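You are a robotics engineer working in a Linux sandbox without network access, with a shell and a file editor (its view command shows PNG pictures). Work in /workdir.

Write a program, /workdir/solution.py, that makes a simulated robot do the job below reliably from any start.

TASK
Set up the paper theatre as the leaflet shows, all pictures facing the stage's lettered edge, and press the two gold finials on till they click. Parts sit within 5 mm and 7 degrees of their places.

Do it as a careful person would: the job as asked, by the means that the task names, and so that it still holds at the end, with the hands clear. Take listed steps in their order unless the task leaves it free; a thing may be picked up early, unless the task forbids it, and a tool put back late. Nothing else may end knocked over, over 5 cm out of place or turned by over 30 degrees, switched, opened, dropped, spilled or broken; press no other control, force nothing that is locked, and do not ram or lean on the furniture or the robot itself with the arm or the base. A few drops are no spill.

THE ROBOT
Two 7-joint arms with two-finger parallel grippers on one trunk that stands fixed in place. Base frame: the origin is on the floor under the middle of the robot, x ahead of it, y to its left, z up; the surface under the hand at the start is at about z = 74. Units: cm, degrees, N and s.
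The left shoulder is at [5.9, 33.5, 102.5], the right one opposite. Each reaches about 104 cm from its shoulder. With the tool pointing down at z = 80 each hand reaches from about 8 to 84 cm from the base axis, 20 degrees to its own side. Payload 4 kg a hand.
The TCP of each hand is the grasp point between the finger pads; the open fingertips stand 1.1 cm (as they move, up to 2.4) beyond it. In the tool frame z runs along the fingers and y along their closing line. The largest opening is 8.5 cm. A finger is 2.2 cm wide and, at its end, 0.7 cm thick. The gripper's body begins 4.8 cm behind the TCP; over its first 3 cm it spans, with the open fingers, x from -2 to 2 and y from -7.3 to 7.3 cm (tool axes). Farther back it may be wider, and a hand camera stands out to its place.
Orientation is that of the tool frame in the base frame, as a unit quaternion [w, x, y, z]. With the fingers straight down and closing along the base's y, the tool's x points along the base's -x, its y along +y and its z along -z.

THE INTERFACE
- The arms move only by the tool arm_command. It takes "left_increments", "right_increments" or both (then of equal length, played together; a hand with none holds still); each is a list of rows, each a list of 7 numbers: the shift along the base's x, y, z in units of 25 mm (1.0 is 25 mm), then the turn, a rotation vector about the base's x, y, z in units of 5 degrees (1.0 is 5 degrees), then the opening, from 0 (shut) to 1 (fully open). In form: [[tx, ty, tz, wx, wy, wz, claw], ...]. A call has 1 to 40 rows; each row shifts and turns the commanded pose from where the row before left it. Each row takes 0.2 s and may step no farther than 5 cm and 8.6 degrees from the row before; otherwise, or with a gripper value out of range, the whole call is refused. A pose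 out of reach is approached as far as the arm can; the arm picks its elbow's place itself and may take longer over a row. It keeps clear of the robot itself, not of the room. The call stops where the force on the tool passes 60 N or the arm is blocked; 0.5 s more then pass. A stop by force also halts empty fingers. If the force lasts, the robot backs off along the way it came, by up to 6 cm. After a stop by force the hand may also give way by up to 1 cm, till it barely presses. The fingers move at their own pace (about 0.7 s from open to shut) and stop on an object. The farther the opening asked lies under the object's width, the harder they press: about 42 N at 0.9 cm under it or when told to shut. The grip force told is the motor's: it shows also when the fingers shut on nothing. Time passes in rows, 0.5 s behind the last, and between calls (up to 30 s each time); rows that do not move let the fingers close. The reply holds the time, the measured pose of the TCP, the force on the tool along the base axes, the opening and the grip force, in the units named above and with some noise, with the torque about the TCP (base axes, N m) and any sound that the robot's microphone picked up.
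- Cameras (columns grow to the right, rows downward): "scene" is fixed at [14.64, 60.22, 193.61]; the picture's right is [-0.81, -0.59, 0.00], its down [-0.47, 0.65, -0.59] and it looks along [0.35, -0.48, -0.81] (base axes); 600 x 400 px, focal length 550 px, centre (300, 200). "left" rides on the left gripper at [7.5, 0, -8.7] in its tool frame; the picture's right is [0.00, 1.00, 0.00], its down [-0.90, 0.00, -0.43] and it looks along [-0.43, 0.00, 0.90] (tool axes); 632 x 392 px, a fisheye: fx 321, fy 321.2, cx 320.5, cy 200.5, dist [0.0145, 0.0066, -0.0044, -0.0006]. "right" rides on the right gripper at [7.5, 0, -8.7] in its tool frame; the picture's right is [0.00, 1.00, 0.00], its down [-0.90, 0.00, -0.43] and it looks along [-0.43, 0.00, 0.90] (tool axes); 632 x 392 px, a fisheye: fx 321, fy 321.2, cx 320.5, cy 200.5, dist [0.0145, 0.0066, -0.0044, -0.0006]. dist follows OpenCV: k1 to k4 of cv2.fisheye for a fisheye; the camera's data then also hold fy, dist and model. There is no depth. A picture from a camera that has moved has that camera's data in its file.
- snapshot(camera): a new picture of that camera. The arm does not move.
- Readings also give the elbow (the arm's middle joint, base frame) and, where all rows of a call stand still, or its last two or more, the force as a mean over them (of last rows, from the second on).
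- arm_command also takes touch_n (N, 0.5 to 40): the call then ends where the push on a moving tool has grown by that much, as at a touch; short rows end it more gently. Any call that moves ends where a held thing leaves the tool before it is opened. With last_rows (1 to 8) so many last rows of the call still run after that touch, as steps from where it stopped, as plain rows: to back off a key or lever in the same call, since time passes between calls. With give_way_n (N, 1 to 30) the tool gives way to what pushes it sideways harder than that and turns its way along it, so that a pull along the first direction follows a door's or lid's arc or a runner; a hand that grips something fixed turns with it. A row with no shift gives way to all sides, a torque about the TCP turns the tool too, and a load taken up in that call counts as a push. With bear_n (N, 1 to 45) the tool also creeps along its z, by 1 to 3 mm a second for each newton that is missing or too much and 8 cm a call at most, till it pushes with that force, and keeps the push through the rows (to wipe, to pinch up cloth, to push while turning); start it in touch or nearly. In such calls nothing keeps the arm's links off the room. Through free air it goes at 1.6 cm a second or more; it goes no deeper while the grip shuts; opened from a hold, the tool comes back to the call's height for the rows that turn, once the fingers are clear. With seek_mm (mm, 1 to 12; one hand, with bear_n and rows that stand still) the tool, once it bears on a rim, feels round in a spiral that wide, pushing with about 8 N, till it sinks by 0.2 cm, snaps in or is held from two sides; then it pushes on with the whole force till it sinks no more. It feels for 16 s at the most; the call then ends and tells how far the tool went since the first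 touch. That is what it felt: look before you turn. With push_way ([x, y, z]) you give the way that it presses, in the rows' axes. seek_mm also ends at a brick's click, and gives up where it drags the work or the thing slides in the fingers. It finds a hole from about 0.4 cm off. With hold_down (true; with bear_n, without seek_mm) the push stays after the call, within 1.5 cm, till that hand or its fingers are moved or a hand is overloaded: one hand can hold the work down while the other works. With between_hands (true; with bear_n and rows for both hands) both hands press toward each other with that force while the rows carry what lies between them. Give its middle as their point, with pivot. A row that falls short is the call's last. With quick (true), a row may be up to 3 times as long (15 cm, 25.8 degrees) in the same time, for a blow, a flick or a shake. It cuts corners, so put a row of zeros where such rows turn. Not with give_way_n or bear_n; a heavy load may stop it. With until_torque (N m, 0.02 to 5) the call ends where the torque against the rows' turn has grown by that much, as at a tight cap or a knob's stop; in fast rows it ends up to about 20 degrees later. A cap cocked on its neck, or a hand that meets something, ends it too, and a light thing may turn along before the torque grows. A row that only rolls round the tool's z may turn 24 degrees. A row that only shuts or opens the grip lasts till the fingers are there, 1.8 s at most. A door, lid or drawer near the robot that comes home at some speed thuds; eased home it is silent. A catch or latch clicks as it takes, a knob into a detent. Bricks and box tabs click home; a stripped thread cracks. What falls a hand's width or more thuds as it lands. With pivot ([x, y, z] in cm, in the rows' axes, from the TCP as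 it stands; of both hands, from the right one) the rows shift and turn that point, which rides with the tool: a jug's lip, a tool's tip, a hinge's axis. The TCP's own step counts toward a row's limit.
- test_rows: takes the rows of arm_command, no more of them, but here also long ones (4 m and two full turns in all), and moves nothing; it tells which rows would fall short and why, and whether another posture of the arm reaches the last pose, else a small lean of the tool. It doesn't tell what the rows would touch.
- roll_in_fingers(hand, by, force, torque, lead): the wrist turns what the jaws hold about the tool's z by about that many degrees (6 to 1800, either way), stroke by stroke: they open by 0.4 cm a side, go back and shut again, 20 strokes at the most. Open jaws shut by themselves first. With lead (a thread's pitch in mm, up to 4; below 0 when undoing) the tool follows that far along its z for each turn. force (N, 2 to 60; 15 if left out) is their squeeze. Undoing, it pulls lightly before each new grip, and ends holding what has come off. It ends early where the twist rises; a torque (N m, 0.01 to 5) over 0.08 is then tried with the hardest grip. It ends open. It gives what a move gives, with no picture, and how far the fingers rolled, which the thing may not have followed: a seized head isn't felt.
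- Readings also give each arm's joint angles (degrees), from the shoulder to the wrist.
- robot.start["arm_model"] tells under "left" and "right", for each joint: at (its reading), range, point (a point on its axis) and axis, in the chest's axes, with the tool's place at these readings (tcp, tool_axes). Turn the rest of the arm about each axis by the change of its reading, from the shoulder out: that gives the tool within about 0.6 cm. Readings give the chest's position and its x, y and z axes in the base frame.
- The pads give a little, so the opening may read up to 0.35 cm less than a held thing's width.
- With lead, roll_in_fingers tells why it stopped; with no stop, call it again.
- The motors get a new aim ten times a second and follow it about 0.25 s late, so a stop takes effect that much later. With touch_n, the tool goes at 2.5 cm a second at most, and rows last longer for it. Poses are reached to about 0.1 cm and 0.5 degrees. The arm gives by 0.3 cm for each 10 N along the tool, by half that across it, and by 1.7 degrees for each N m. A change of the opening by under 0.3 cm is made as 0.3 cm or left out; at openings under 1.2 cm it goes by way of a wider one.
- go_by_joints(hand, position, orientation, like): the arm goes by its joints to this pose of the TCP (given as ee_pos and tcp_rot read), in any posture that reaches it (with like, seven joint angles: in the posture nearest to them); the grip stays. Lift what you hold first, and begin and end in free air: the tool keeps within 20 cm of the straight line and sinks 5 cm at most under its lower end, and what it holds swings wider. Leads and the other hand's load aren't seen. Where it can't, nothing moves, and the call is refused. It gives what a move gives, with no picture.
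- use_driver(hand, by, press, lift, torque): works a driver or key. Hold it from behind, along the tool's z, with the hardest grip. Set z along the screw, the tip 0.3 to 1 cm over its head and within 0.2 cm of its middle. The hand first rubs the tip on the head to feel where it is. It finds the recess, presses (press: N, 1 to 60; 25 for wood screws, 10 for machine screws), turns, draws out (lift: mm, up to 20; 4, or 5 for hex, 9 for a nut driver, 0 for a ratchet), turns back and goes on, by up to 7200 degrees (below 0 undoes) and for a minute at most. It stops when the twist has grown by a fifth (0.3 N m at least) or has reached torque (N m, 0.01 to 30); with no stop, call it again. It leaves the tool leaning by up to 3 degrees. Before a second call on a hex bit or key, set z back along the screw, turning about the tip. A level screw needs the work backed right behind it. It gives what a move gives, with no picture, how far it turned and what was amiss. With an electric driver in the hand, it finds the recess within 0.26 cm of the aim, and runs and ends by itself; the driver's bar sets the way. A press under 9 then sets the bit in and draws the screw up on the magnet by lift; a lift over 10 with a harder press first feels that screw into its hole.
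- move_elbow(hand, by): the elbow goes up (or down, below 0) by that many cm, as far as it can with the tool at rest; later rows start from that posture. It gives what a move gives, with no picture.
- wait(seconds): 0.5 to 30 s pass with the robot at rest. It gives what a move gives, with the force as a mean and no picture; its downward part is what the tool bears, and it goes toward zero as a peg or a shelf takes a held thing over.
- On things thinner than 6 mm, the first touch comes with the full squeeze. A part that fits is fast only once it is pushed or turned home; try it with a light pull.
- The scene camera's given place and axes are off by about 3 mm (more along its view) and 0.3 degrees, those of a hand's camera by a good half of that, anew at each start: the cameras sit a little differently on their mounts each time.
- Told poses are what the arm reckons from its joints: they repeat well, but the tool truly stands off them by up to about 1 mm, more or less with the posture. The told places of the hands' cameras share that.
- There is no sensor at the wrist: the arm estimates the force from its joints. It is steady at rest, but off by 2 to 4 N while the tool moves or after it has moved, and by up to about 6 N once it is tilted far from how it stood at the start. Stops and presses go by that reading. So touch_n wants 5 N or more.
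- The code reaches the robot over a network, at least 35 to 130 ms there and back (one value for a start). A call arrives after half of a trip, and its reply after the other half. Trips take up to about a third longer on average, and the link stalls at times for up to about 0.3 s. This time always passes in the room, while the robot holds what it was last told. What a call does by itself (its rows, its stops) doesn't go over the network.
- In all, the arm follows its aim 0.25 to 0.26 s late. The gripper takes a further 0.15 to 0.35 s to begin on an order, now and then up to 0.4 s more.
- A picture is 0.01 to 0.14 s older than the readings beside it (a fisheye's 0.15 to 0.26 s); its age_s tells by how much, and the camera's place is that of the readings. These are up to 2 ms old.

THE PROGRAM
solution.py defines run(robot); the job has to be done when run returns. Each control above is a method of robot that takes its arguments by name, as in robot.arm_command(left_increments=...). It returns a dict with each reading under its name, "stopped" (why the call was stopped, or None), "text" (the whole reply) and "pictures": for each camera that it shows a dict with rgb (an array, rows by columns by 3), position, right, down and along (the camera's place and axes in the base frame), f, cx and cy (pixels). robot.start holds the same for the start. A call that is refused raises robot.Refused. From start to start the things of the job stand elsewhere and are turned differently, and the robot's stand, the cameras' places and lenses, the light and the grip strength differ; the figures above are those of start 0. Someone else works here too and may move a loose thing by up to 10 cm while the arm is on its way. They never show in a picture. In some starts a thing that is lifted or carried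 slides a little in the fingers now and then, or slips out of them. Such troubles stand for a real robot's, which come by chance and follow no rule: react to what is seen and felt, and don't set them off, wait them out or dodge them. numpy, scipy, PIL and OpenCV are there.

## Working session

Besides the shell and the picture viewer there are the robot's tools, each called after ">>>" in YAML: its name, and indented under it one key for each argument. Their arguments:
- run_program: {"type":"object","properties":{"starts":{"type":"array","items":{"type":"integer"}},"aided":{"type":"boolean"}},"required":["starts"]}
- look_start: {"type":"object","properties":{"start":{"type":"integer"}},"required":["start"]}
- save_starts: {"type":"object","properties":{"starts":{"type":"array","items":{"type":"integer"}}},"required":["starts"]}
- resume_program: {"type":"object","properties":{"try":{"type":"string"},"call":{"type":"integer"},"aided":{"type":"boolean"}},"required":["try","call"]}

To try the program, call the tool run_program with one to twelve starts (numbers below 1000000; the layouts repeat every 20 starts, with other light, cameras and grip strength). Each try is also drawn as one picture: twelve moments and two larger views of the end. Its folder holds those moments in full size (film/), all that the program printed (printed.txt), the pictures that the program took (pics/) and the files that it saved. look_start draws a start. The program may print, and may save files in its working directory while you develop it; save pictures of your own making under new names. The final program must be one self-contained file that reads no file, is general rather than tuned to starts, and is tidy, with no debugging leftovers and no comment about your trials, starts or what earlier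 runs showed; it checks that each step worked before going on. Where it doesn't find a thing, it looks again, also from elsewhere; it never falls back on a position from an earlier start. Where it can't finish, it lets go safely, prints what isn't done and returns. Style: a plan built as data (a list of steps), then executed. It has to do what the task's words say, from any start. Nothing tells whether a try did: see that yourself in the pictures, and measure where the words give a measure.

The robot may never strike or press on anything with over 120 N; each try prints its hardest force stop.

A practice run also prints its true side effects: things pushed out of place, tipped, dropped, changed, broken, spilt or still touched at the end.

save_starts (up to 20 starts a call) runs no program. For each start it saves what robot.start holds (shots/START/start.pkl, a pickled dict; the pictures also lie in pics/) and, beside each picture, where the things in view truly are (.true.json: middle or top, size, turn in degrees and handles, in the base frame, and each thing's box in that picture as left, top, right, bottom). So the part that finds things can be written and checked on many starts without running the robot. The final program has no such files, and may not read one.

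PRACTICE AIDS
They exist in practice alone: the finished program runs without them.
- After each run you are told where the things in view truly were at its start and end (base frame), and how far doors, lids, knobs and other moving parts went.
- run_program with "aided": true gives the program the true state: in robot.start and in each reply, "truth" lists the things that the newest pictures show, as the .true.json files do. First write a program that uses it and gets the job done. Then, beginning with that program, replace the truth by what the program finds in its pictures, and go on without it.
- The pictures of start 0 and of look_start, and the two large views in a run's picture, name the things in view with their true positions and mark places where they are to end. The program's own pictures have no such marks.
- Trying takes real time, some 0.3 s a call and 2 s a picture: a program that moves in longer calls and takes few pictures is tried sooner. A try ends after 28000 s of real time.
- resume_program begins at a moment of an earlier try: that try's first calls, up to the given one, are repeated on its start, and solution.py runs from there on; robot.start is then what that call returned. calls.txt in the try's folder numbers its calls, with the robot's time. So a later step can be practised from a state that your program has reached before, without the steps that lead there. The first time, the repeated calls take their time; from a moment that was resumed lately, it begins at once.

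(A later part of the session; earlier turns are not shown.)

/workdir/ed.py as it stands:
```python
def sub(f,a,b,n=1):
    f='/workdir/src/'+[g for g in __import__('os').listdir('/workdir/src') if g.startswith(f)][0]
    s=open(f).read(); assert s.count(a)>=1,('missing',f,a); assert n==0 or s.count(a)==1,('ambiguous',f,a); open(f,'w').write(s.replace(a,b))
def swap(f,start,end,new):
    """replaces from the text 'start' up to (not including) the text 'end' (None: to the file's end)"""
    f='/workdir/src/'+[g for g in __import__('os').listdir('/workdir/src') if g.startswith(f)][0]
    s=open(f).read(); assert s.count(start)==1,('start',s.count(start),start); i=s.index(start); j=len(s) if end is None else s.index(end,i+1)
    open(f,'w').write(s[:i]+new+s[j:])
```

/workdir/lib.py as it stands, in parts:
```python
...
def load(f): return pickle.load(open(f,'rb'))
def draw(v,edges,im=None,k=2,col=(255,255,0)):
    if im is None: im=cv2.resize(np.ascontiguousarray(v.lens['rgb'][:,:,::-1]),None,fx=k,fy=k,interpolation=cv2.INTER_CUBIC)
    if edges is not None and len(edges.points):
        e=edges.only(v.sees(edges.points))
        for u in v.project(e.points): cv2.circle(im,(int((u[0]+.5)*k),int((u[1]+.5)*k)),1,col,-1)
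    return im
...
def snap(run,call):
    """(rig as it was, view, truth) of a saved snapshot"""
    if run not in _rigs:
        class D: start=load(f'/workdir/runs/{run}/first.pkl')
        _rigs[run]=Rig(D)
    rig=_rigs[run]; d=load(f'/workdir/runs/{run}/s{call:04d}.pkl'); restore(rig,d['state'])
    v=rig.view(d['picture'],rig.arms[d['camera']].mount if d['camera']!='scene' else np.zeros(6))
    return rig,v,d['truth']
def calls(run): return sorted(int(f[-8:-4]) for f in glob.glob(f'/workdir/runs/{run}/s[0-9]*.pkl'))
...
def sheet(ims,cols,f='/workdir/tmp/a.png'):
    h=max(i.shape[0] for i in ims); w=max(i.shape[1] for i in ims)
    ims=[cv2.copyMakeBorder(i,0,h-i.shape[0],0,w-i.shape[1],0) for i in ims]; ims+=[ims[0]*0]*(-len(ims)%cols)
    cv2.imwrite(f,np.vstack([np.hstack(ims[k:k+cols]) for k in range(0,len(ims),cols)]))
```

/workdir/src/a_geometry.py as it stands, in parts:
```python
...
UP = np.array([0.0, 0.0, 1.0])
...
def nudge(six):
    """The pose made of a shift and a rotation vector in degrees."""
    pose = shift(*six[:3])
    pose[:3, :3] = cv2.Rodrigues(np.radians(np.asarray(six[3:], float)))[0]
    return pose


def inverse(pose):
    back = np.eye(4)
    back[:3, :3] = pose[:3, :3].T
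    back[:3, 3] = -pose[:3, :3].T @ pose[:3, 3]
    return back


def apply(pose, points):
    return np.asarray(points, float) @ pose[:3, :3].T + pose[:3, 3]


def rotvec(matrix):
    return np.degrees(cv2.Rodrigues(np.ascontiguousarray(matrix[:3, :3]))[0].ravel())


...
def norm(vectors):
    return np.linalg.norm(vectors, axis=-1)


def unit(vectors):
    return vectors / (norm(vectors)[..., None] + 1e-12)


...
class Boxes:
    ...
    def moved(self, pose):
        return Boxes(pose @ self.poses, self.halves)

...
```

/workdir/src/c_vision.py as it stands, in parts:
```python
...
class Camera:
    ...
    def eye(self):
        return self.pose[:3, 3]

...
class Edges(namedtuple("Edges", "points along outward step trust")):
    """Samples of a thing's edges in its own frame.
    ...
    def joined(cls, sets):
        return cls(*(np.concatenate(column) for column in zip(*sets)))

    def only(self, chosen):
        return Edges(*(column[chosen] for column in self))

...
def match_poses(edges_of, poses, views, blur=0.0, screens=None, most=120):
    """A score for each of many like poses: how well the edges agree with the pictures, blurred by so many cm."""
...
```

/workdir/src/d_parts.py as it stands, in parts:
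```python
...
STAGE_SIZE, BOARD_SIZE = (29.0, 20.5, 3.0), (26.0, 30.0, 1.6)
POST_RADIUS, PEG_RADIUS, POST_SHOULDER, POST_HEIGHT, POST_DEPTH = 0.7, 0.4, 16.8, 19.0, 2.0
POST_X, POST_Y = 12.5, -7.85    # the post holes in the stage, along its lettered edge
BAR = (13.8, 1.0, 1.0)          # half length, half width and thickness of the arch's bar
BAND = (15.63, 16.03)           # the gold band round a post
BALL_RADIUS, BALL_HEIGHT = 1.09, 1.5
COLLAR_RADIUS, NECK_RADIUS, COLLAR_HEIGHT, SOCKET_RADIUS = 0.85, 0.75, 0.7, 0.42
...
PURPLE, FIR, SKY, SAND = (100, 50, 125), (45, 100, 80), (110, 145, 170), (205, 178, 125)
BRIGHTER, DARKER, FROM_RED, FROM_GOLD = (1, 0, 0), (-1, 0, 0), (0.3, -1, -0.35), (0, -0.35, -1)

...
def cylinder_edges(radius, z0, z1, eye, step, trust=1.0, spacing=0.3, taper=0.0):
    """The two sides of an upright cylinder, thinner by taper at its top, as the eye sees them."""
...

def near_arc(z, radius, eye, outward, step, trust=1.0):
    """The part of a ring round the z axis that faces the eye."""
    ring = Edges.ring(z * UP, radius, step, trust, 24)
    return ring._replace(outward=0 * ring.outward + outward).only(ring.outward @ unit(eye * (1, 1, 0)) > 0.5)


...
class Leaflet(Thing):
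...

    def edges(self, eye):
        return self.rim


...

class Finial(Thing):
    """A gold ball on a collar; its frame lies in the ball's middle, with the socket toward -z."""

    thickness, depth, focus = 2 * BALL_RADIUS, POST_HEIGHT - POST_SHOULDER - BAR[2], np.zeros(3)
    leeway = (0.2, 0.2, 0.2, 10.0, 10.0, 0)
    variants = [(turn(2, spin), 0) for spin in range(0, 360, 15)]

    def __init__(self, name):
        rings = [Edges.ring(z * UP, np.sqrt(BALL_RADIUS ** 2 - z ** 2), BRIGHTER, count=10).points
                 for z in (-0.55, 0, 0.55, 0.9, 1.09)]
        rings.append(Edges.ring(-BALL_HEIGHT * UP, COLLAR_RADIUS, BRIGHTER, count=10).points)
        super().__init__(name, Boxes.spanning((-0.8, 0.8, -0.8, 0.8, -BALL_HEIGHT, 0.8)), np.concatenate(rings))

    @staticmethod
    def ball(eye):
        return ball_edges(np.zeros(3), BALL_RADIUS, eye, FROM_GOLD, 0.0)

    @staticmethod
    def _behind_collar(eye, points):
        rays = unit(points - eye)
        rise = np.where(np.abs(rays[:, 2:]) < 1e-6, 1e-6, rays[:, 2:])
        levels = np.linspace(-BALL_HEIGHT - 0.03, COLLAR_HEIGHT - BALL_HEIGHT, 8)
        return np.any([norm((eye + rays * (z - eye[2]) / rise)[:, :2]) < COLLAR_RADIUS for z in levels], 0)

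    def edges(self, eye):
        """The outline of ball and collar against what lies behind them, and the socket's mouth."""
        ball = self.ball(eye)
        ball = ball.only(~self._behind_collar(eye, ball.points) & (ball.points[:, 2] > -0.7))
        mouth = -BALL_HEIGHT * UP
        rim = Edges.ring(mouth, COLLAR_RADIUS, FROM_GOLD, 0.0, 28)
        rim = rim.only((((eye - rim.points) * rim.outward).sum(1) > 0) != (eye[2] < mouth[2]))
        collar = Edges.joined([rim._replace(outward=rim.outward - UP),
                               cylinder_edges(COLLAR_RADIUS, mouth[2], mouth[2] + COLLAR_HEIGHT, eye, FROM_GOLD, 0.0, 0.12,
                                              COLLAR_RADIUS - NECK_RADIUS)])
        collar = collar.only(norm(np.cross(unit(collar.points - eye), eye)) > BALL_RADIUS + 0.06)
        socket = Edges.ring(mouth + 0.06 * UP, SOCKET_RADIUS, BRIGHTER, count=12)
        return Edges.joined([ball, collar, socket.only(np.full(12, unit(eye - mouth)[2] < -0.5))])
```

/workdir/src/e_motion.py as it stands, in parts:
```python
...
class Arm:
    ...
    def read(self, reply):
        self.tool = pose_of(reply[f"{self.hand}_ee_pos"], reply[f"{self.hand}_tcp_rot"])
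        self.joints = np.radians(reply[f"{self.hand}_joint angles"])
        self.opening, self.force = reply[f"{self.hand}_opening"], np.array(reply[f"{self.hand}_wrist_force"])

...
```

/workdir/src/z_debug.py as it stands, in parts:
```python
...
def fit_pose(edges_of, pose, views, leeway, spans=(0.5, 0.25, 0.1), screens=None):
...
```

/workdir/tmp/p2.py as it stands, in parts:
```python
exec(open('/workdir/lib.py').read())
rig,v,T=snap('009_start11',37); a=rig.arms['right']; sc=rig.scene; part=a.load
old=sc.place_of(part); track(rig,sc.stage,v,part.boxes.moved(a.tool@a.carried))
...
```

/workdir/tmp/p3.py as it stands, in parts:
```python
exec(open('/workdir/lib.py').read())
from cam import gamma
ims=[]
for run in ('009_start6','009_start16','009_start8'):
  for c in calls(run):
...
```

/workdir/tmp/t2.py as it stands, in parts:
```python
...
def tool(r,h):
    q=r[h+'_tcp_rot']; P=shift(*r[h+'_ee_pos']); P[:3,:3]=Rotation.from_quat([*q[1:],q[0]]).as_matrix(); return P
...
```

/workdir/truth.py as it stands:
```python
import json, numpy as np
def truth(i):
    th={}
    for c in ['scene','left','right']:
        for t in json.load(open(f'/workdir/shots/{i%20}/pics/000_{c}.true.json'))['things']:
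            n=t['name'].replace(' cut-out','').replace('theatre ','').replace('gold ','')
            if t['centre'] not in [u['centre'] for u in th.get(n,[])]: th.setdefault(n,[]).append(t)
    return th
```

```bash
cd /workdir
cat > tmp/e.py <<'EOF'
from ed import *
sub('d',"0.7, 0.4, 16.8, 19.0, 2.0","0.7, 0.4, 16.8, 19.0, 2.2")
sub('d',"BALL_RADIUS, BALL_HEIGHT =","TIP_RADIUS, CHAMFER = 0.225, 0.25\nBALL_RADIUS, BALL_HEIGHT =")
sub('d','''def near_arc(z, radius, eye, outward, step, trust=1.0):
    """The part of a ring round the z axis that faces the eye."""
    ring = Edges.ring(z * UP, radius, step, trust, 24)
    return ring._replace(outward=0 * ring.outward + outward).only(ring.outward @ unit(eye * (1, 1, 0)) > 0.5)
''','''def arc_edges(z, radius, toward, outward, step, trust=1.0):
    """The part of a ring round the z axis that lies toward a point."""
    ring = Edges.ring(z * UP, radius, step, trust, 24)
    return ring._replace(outward=0 * ring.outward + outward).only(ring.outward @ unit(toward * (1, 1, 0)) > 0.45)
''')
swap('d','''    def edges(self, eye):
        peg = cylinder_edges''','class Finial','''    @staticmethod
    def peg(eye):
        """The outline of as much of the peg as stands out of the arch."""
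        bevel = POST_HEIGHT - CHAMFER
        steep = eye[2] - bevel > norm(eye[:2]) * CHAMFER / (PEG_RADIUS - TIP_RADIUS)
        crown = (bevel, PEG_RADIUS) if steep else (POST_HEIGHT, TIP_RADIUS)
        return Edges.joined([cylinder_edges(PEG_RADIUS, POST_SHOULDER + BAR[2] + 0.05, bevel, eye, ANY, spacing=0.1),
                             arc_edges(*crown, -eye if eye[2] > POST_HEIGHT else eye, UP, ANY)])

    def edges(self, eye):
        band = [arc_edges(z, POST_RADIUS, eye, s * UP, (-0.3, 1, -0.3), 0.5) for z, s in zip(BAND, (-1, 1))]
        return Edges.joined([cylinder_edges(POST_RADIUS, 0.3, BAND[0] - 0.2, eye, FROM_RED, 0.5, 0.4), self.peg(eye),
                             arc_edges(0.2, POST_RADIUS, eye, -UP, ANY), *band])


''')
sub('d',"BRIGHTER, DARKER, FROM_RED, FROM_GOLD = (1, 0, 0), (-1, 0, 0), (0.3, -1, -0.35), (0, -0.35, -1)","ANY, BRIGHTER, DARKER, FROM_RED, FROM_GOLD = (0, 0, 0), (1, 0, 0), (-1, 0, 0), (0.3, -1, -0.35), (0, -0.35, -1)")
EOF
PYTHONPATH=$PYTHONPATH:/workdir python3 tmp/e.py; cat > tmp/p4.py <<'EOF'
exec(open('/workdir/lib.py').read())
ims=[]
for run in ('009_start6','009_start16','009_start8','009_start11'):
  for c in calls(run):
    rig,v,T=snap(run,c); a=rig.arms['right']
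    if a.load is None or 'post' not in a.load.name or norm(v.eye-a.tool[:3,3])>14: continue
    part=a.load; prior=a.tool@a.carried
    t0=time.time()
    slides = [a.tool @ nudge((x, 0, z, 0, angle, 0)) @ a.carried for angle, x, z in product(np.arange(-12, 12.1, 1), np.arange(-0.9, 1, 0.3), np.arange(-4, 4.1, 0.2))]
    sc=match_poses(part.edges, slides, [v], 0.1); guess=slides[sc.argmax()]
    for nm,g in (('prior',prior),('search',guess)):
        f=fit_pose(part.edges,g,[v],(1,0.15,0.5,0.5,4,0),(0.3,0.15,0.1))
        d=inverse(prior)@f.pose
        tt=min((t for t in T if 'post' in t['name']),key=lambda t:norm(np.array(t['centre'])-apply(f.pose,(0,0,9.5))))
        print(run[4:],c,nm,f'{sc.max():.2f} {f.share:.2f}',f.count,'moved',d[:3,3],rotvec(d),'spr',f.spread[:5],'err',apply(f.pose,(0,0,9.5))-tt['centre'],tt['tilt'],round(time.time()-t0,1))
    im=draw(v,part.edges(apply(inverse(f.pose),v.eye)).moved(f.pose),k=2); ims.append(im[100:,520:760])
sheet(ims,8)
EOF
python3 tmp/p4.py
```

```text
start6 25 prior 0.93 0.95 83 moved [ 0.07  0.   -0.38] [ 0.05  1.53 -0.  ] spr [0.06 0.02 0.13 0.12 0.56] err [ 0.22  0.24 -0.36] 0 0.2
start6 25 search 0.93 0.91 79 moved [ 0.1  -0.   -0.46] [ 0.03  1.88 -0.  ] spr [0.07 0.02 0.13 0.13 0.57] err [ 0.29  0.28 -0.44] 0 0.2
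start6 39 prior 0.91 0.98 93 moved [ 0.1  -0.05 -0.4 ] [-0.24  1.17  0.  ] spr [0.06 0.02 0.12 0.08 0.46] err [ 0.13  0.27 -0.31] 0 0.2
start6 39 search 0.91 0.98 89 moved [ 0.46 -0.06 -0.27] [-0.26 -0.69 -0.02] spr [0.1  0.02 0.13 0.09 0.63] err [ 0.16  0.31 -0.18] 0 0.2
start16 23 prior 0.83 0.92 87 moved [ 0.12  0.01 -0.33] [-0.32  0.26 -0.  ] spr [0.07 0.02 0.16 0.07 0.39] err [ 0.05  0.13 -0.37] 0 0.2
start16 23 search 0.83 0.59 55 moved [ 1.97 -0.12 -0.57] [-0.73 -5.28 -0.04] spr [0.15 0.03 0.21 0.09 0.57] err [ 0.4   1.   -0.66] 0 0.2
start16 37 prior 0.85 0.85 80 moved [ 0.08 -0.   -0.35] [-0.26  0.58  0.  ] spr [0.06 0.02 0.16 0.07 0.36] err [ 0.19  0.04 -0.33] 0 0.2
start16 37 search 0.85 0.89 85 moved [ 0.18 -0.   -0.5 ] [-0.25  0.53 -0.01] spr [0.08 0.02 0.16 0.07 0.44] err [ 0.27  0.09 -0.48] 0 0.2
start8 23 prior 0.92 0.95 81 moved [ 0.05  0.   -0.27] [-0.28  1.11  0.  ] spr [0.06 0.02 0.13 0.11 0.52] err [ 0.24  0.25 -0.25] 0 0.2
start8 23 search 0.92 0.96 82 moved [ 0.07 -0.   -0.33] [-0.29  1.34  0.01] spr [0.06 0.02 0.13 0.1  0.52] err [ 0.28  0.29 -0.31] 0 0.2
start8 39 prior 0.76 0.73 68 moved [ 0.03  0.08 -0.21] [-0.18  0.27 -0.  ] spr [0.08 0.02 0.17 0.09 0.4 ] err [ 0.17  0.1  -0.19] 0 0.2
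start8 39 search 0.76 0.32 32 moved [ 4.    0.   -0.53] [ -0.39 -12.19  -0.04] spr [0.21 0.05 0.19 0.17 0.84] err [ 2.06  0.33 -0.72] 0 0.2
start11 23 prior 0.86 0.91 87 moved [-0.08 -0.03 -0.43] [-0.41  1.03 -0.  ] spr [0.1  0.02 0.15 0.07 0.51] err [ 0.13  0.22 -0.38] 0 0.2
start11 23 search 0.86 0.91 89 moved [-0.17 -0.03 -0.77] [-0.37  2.27  0.01] spr [0.07 0.02 0.18 0.09 0.44] err [ 0.2   0.3  -0.72] 0 0.3
start11 37 prior 0.92 0.92 84 moved [ 0.11  0.09 -0.35] [-0.11  1.16  0.  ] spr [0.06 0.02 0.12 0.09 0.47] err [ 0.26  0.31 -0.34] 0 0.2
start11 37 search 0.92 0.92 84 moved [ 0.14  0.09 -0.44] [-0.11  1.49  0.  ] spr [0.06 0.02 0.12 0.09 0.48] err [ 0.33  0.34 -0.43] 0 0.2
start11 48 prior 0.91 0.82 86 moved [ 0.03  0.04 -0.14] [-0.01  0.46 -0.  ] spr [0.09 0.02 0.13 0.07 0.57] err [-0.03  0.48 -1.33] 1 0.2
start11 48 search 0.91 0.95 81 moved [-0.01  0.04  0.85] [-0.01  0.89 -0.  ] spr [0.06 0.02 0.13 0.11 0.57] err [-0.04  0.5  -0.34] 1 0.2
start11 59 prior 0.88 0.68 87 moved [ 0.22  0.09 -0.63] [ 0.05  0.29 -0.  ] spr [0.1  0.02 0.1  0.09 0.6 ] err [-0.05  0.41 -3.75] 0 0.2
start11 59 search 0.88 0.85 70 moved [0.34 0.08 2.83] [ 0.05 -0.17  0.  ] spr [0.11 0.02 0.14 0.13 0.81] err [-0.03  0.49 -0.3 ] 0 0.2
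```

View /workdir/tmp/a.png

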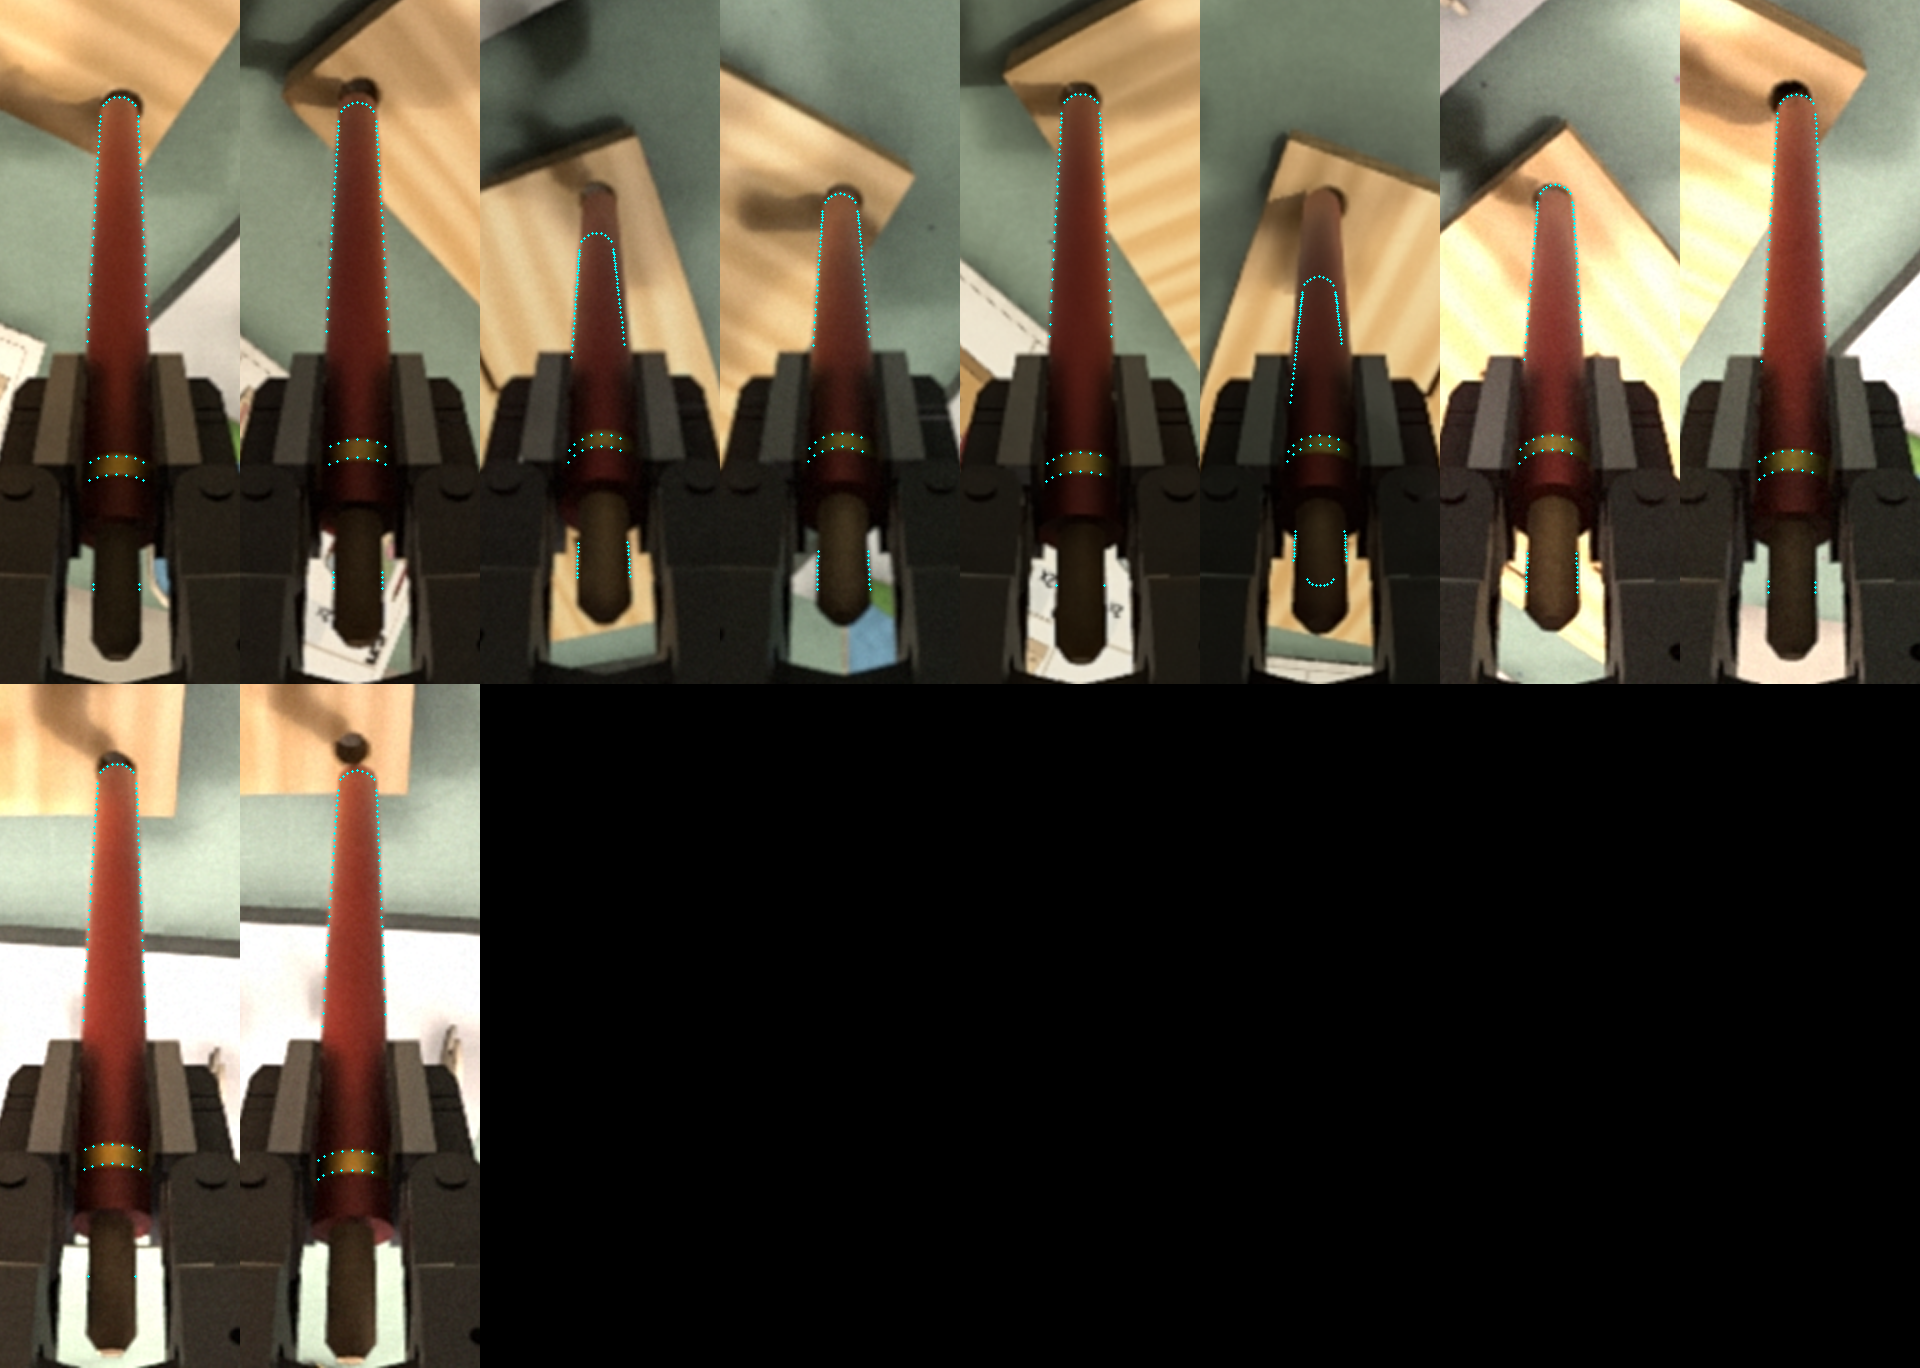

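```bash
cd /workdir && ls && wc -l src/*.py && cat build.sh
```

```text
__pycache__
base.py
both.sh
build.sh
cam.py
ed.py
ex1.py
ex2.py
fake.py
kin.py
lib.py
mont.py
pics
runs
shots
solution.py
src
start0
tmp
truth.py
  143 src/a_geometry.py
  154 src/b_hand.py
  298 src/c_vision.py
  366 src/d_parts.py
  314 src/e_motion.py
  230 src/f_looking.py
  322 src/g_skills.py
   46 src/h_plan.py
  141 src/z_debug.py
 2014 total
#!/bin/bash
# build.sh [extra files...]: joins the sources into solution.py
cd /workdir && cat src/[a-h]_*.py "$@" > solution.py && python3 -m py_compile solution.py
```

```bash
cd /workdir && cat src/a_geometry.py src/b_hand.py
```

```text
"""Sets up the paper theatre: cut-outs into their slots, then posts, arch and finials.

Lengths are in cm and angles in degrees, in the robot's base frame unless a name says otherwise.
A pose is a 4 x 4 matrix. Every part has its own frame with z up and its picture facing -y.
"""
from collections import namedtuple
from functools import cache, partial
from heapq import heappop, heappush
from itertools import islice, product

import cv2
import numpy as np
from scipy.optimize import least_squares
from scipy.spatial.transform import Rotation

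HANDS = ("left", "right")
OTHER = {"left": "right", "right": "left"}
UP = np.array([0.0, 0.0, 1.0])


class Trouble(Exception):
    """A step can't go on the way it was begun."""


# ---------------------------------------------------------------- geometry

def turn(axis, degrees):
    """The rotation about the x (0), y (1) or z (2) axis, as a pose."""
    c, s = np.cos(np.radians(degrees)), np.sin(np.radians(degrees))
    i, j = (axis + 1) % 3, (axis + 2) % 3
    pose = np.eye(4)
    pose[i, i], pose[i, j], pose[j, i], pose[j, j] = c, -s, s, c
    return pose


def shift(x=0.0, y=0.0, z=0.0):
    pose = np.eye(4)
    pose[:3, 3] = x, y, z
    return pose


def placed(x, y, z, yaw=0.0):
    return shift(x, y, z) @ turn(2, yaw)


def raised(pose, height):
    return shift(z=height) @ pose


def nudge(six):
    """The pose made of a shift and a rotation vector in degrees."""
    pose = shift(*six[:3])
    pose[:3, :3] = cv2.Rodrigues(np.radians(np.asarray(six[3:], float)))[0]
    return pose


def inverse(pose):
    back = np.eye(4)
    back[:3, :3] = pose[:3, :3].T
    back[:3, 3] = -pose[:3, :3].T @ pose[:3, 3]
    return back


def apply(pose, points):
    return np.asarray(points, float) @ pose[:3, :3].T + pose[:3, 3]


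def rotvec(matrix):
    return np.degrees(cv2.Rodrigues(np.ascontiguousarray(matrix[:3, :3]))[0].ravel())


def yaw_of(pose):
    return np.degrees(np.arctan2(pose[1, 0], pose[0, 0]))


def wrap(degrees):
    return (degrees + 180.0) % 360.0 - 180.0


def norm(vectors):
    return np.linalg.norm(vectors, axis=-1)


def unit(vectors):
    return vectors / (norm(vectors)[..., None] + 1e-12)


def gap(one, other):
    """How far two poses lie apart: (cm, degrees)."""
    return norm(one[:3, 3] - other[:3, 3]), norm(rotvec(inverse(one) @ other))


class Boxes:
    """A set of oriented boxes."""

    def __init__(self, poses=(), halves=()):
        self.poses = np.array(poses, float).reshape(-1, 4, 4)
        self.halves = np.array(halves, float).reshape(-1, 3)

    @classmethod
    def spanning(cls, *spans):
        """Upright boxes from (x0, x1, y0, y1, z0, z1)."""
        spans = np.array(spans, float).reshape(-1, 3, 2)
        return cls([shift(*middle) for middle in spans.mean(2)], np.abs(np.diff(spans)) / 2)

    def __add__(self, other):
        return Boxes(np.concatenate([self.poses, other.poses]), np.concatenate([self.halves, other.halves]))

    def moved(self, pose):
        return Boxes(pose @ self.poses, self.halves)

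    def _local(self, points):
        return (points[None] - self.poses[:, None, :3, 3]) @ self.poses[:, :3, :3]

    def distance(self, points):
        """The least distance of any point from any box, below 0 inside."""
        if not len(points) or not len(self.poses):
            return np.inf
        beyond = np.abs(self._local(points)) - self.halves[:, None]
        deepest = beyond.max(2).min()
        return deepest if deepest < 0 else np.sqrt((np.maximum(beyond, 0) ** 2).sum(2).min())

    def hide(self, eye, points, margin=0.15):
        """Which points have a box between them and the eye."""
        if not len(self.poses):
            return np.zeros(len(points), bool)
        origin = self._local(eye[None])
        way = self._local(points) - origin
        way[np.abs(way) < 1e-9] = 1e-9
        half = self.halves[:, None] + margin
        low, high = (-half - origin) / way, (half - origin) / way
        enter, leave = np.minimum(low, high).max(2), np.maximum(low, high).min(2)
        return ((enter < leave) & (enter > 0) & (enter < 1)).any(0)

    def outline(self, spacing=2.0):
        """Points along the boxes' edges."""
        points = [np.zeros((0, 3))]
        for pose, half in zip(self.poses, self.halves):
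            for axis, a, b in product(range(3), (-1, 1), (-1, 1)):
                along = np.linspace(-1, 1, int(2 * half[axis] / spacing) + 2)
                edge = np.roll(np.stack([along, a + 0 * along, b + 0 * along], 1), axis, 1)
                points.append(apply(pose, edge * half))
        return np.concatenate(points)


# ---------------------------------------------------------------- the hand and the arm

def tool_pose(aim):
    """An aim is (x, y, z, yaw, tilt, lean). Tilt swings the tool about its closing line, lean across it."""
    return shift(*aim[:3]) @ turn(2, aim[3]) @ turn(0, aim[5]) @ turn(1, 180 - aim[4])


def aim_of(pose):
    yaw, lean = np.arctan2(-pose[0, 1], pose[1, 1]), np.arcsin(np.clip(pose[2, 1], -1, 1))
    return np.array([*pose[:3, 3], *np.degrees([yaw, np.arctan2(-pose[2, 0], -pose[2, 2]), lean])])


def pose_of(position, quaternion):
    pose = shift(*position)
    pose[:3, :3] = Rotation.from_quat(np.roll(quaternion, -1)).as_matrix()
    return pose


def pose_from_axes(position, axes):
    pose = shift(*position)
    pose[:3, :3] = Rotation.from_matrix(np.transpose(axes)).as_matrix()
    return pose


def finger_swing(opening):
    return np.arcsin((opening / 2 - 0.55) / 5.75)


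def fingertip(opening):
    """How far the fingertips stand beyond the TCP."""
    return 2.42 + 5.75 * (np.cos(finger_swing(opening)) - 1)


def strut(start, end, half_width, half_thickness):
    """A box between two points (y, z) of the tool's closing plane."""
    way = np.subtract(end, start)
    pose = shift(0, *(np.add(start, end) / 2)) @ turn(0, np.degrees(np.arctan2(way[1], way[0])))
    return Boxes([pose], [(half_width, norm(way) / 2 + 0.3, half_thickness)])


class Gripper:
    """The bulk of a hand in its tool frame, at one opening."""

    known = {}

    def __init__(self, opening):
        a, tip = opening / 2, fingertip(opening)
        drive = np.radians(40) - finger_swing(opening)
        knuckle = (3.06 + 3.15 * np.cos(drive) + 0.38 * np.sin(drive), -8.3 + 3.15 * np.sin(drive) - 0.38 * np.cos(drive))
        finger = (Boxes.spanning((-0.85, 0.85, a, a + 0.7, tip - 1, tip), (-1.1, 1.1, a, a + 0.7, tip - 1, tip - 0.25),
                                 (-1.1, 1.1, a, a + 1.35, tip - 3.7, tip - 0.65),
                                 (-1.55, 1.55, a + 0.15, a + 1.7, tip - 5.6, tip - 3.7))
                  + strut((a + 2.55, tip - 5.05), knuckle, 1.4, 0.6)
                  + strut((a + 0.9, tip - 4.4), (1.32, -7.7), 1.95, 0.6) + strut((3.06, -8.3), knuckle, 1.2, 0.7))
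        self.fingers = finger + finger.moved(turn(2, 180))
        self.body = Boxes.spanning((-2, 2, -3.5, 3.5, -8, -4.8), (-3.8, 3.8, -4.4, 4.4, -15, -7.8),
                                   (-4.7, 4.7, -4.7, 4.7, -35, -15), (3, 11, -2.6, 2.6, -14, -7),
                                   (0, 9.5, -5, 5, -21, -14))
        self.boxes = self.fingers + self.body
        self.points = self.boxes.outline(2.5)

    @classmethod
    def at(cls, opening):
        opening = round(float(np.clip(opening, 0, 8.5)), 1)
        if opening not in cls.known:
            cls.known[opening] = cls(opening)
        return cls.known[opening]


class Chain:
    """An arm's joints. It follows a tool pose with the least joint motion, as the robot does."""

    def __init__(self, model, chest):
        self.zero, self.limits = np.radians(model["at"]), np.radians(model["range"])
        self.limits[5, 0] = np.radians(6)       # a straight wrist would swing the elbow out
        self.points, self.axes = apply(chest, model["point"]), unit(np.array(model["axis"]) @ chest[:3, :3].T)
        self.tool = chest @ pose_from_axes(model["tcp"], model["tool_axes"])
        self.cross = np.array([np.cross(np.eye(3), axis) for axis in self.axes])
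        self.shoulder, self.roll_sense = self.points[1], -np.sign(self.axes[6] @ self.tool[:3, 2])
        self.wrist = apply(inverse(self.tool), self.points[5])
        self.upper, self.lower = norm(self.points[3] - self.points[1]), norm(self.points[5] - self.points[3])
        self.length = self.upper + self.lower

    def forward(self, joints):
        """The tool's pose, and each joint's place and axis."""
        angles = (joints - self.zero)[:, None, None]
        moves = np.tile(np.eye(4), (7, 1, 1))
        moves[:, :3, :3] += np.sin(angles) * self.cross + (1 - np.cos(angles)) * self.cross @ self.cross
        moves[:, :3, 3] = self.points - (moves[:, :3, :3] @ self.points[..., None])[..., 0]
        for index in range(1, 7):
            moves[index] = moves[index - 1] @ moves[index]
        places = (moves[:, :3, :3] @ self.points[..., None])[..., 0] + moves[:, :3, 3]
        return moves[6] @ self.tool, places, (moves[:, :3, :3] @ self.axes[..., None])[..., 0]

    def spare(self, pose):
        """How much farther the arm could stretch at this tool pose."""
        return self.length - norm(apply(pose, self.wrist) - self.shoulder)

    def ease(self, pose):
        """About how many degrees elbow and wrist would have left at this tool pose, with the elbow up."""
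        stretch = apply(pose, self.wrist) - self.shoulder
        span, line = min(norm(stretch), self.length - 1e-3), unit(stretch)
        side = unit(np.cross(UP, line))
        along = (span ** 2 + self.upper ** 2 - self.lower ** 2) / (2 * span)
        elbow = along * line + np.sqrt(max(self.upper ** 2 - along ** 2, 0)) * np.cross(line, side)
        forearm, way = unit(stretch - elbow), pose[:3, 2]
        joints = np.array([np.arccos(unit(elbow) @ forearm), np.arctan2(way @ side, way @ np.cross(side, forearm)),
                           np.arccos(way @ forearm)])
        return np.degrees(min((self.limits[3:6, 1] - np.abs(joints)).min(), joints[2] - self.limits[5, 0]))

    def drawn_in(self, pose, spare):
        """The pose, leant by up to 8 degrees and then moved toward the shoulder till the arm has so much to spare."""
        for _ in range(2):
            excess, stretch = spare - self.spare(pose), apply(inverse(pose), self.shoulder) - self.wrist
            if excess <= 0:
                return pose
            axis = np.cross(self.wrist, unit(stretch))
            pose = pose @ nudge((0, 0, 0, *unit(axis) * min(4, np.degrees(excess / norm(axis)))))
        stretch = apply(pose, self.wrist) - self.shoulder
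        excess = norm(stretch[:2]) - np.sqrt(max((self.length - spare) ** 2 - stretch[2] ** 2, 0))
        return shift(*(-max(excess, 0) * unit(stretch[:2]))) @ pose

    def follow(self, joints, pose):
        """The joints after a short move to this pose (None if it isn't reached) and the joints' places."""
        for _ in range(12):
            tool, places, axes = self.forward(joints)
            error = np.concatenate([(pose[:3, 3] - tool[:3, 3]) / 100, np.radians(rotvec(pose @ inverse(tool)))])
            if np.abs(error).max() < 8e-4:
                return joints, places
            arms = (tool[:3, 3] - places) / 100
            jacobian = np.concatenate([axes[:, [1, 2, 0]] * arms[:, [2, 0, 1]] - axes[:, [2, 0, 1]] * arms[:, [1, 2, 0]], axes], 1).T
            change = jacobian.T @ np.linalg.solve(jacobian @ jacobian.T + 2e-5 * np.eye(6), error)
            joints = joints + change * min(1.0, 0.15 / np.abs(change).max())
        return None, places

    def sag(self, joints):
        """How much higher the elbow could stand with the tool at rest."""
        shoulder, elbow, wrist = self.forward(joints)[1][1::2]
        line = unit(wrist - shoulder)
        out = elbow - shoulder - (elbow - shoulder) @ line * line
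        return norm(out) * norm(line[:2]) - out[2]

    def room(self, joints):
        """How many degrees the joints have left, the elbow's stretch apart."""
        left = np.minimum(joints - self.limits[:, 0], self.limits[:, 1] - joints)
        left[3] = self.limits[3, 1] - joints[3] if joints[3] > self.limits[3, 0] else 0.0
        return np.degrees(left.min())


def along_links(places):
    """Points along the upper arm and the forearm."""
    return np.concatenate([np.linspace(places[1], places[3], 7)[2:-1], np.linspace(places[3], places[5], 6)])
```

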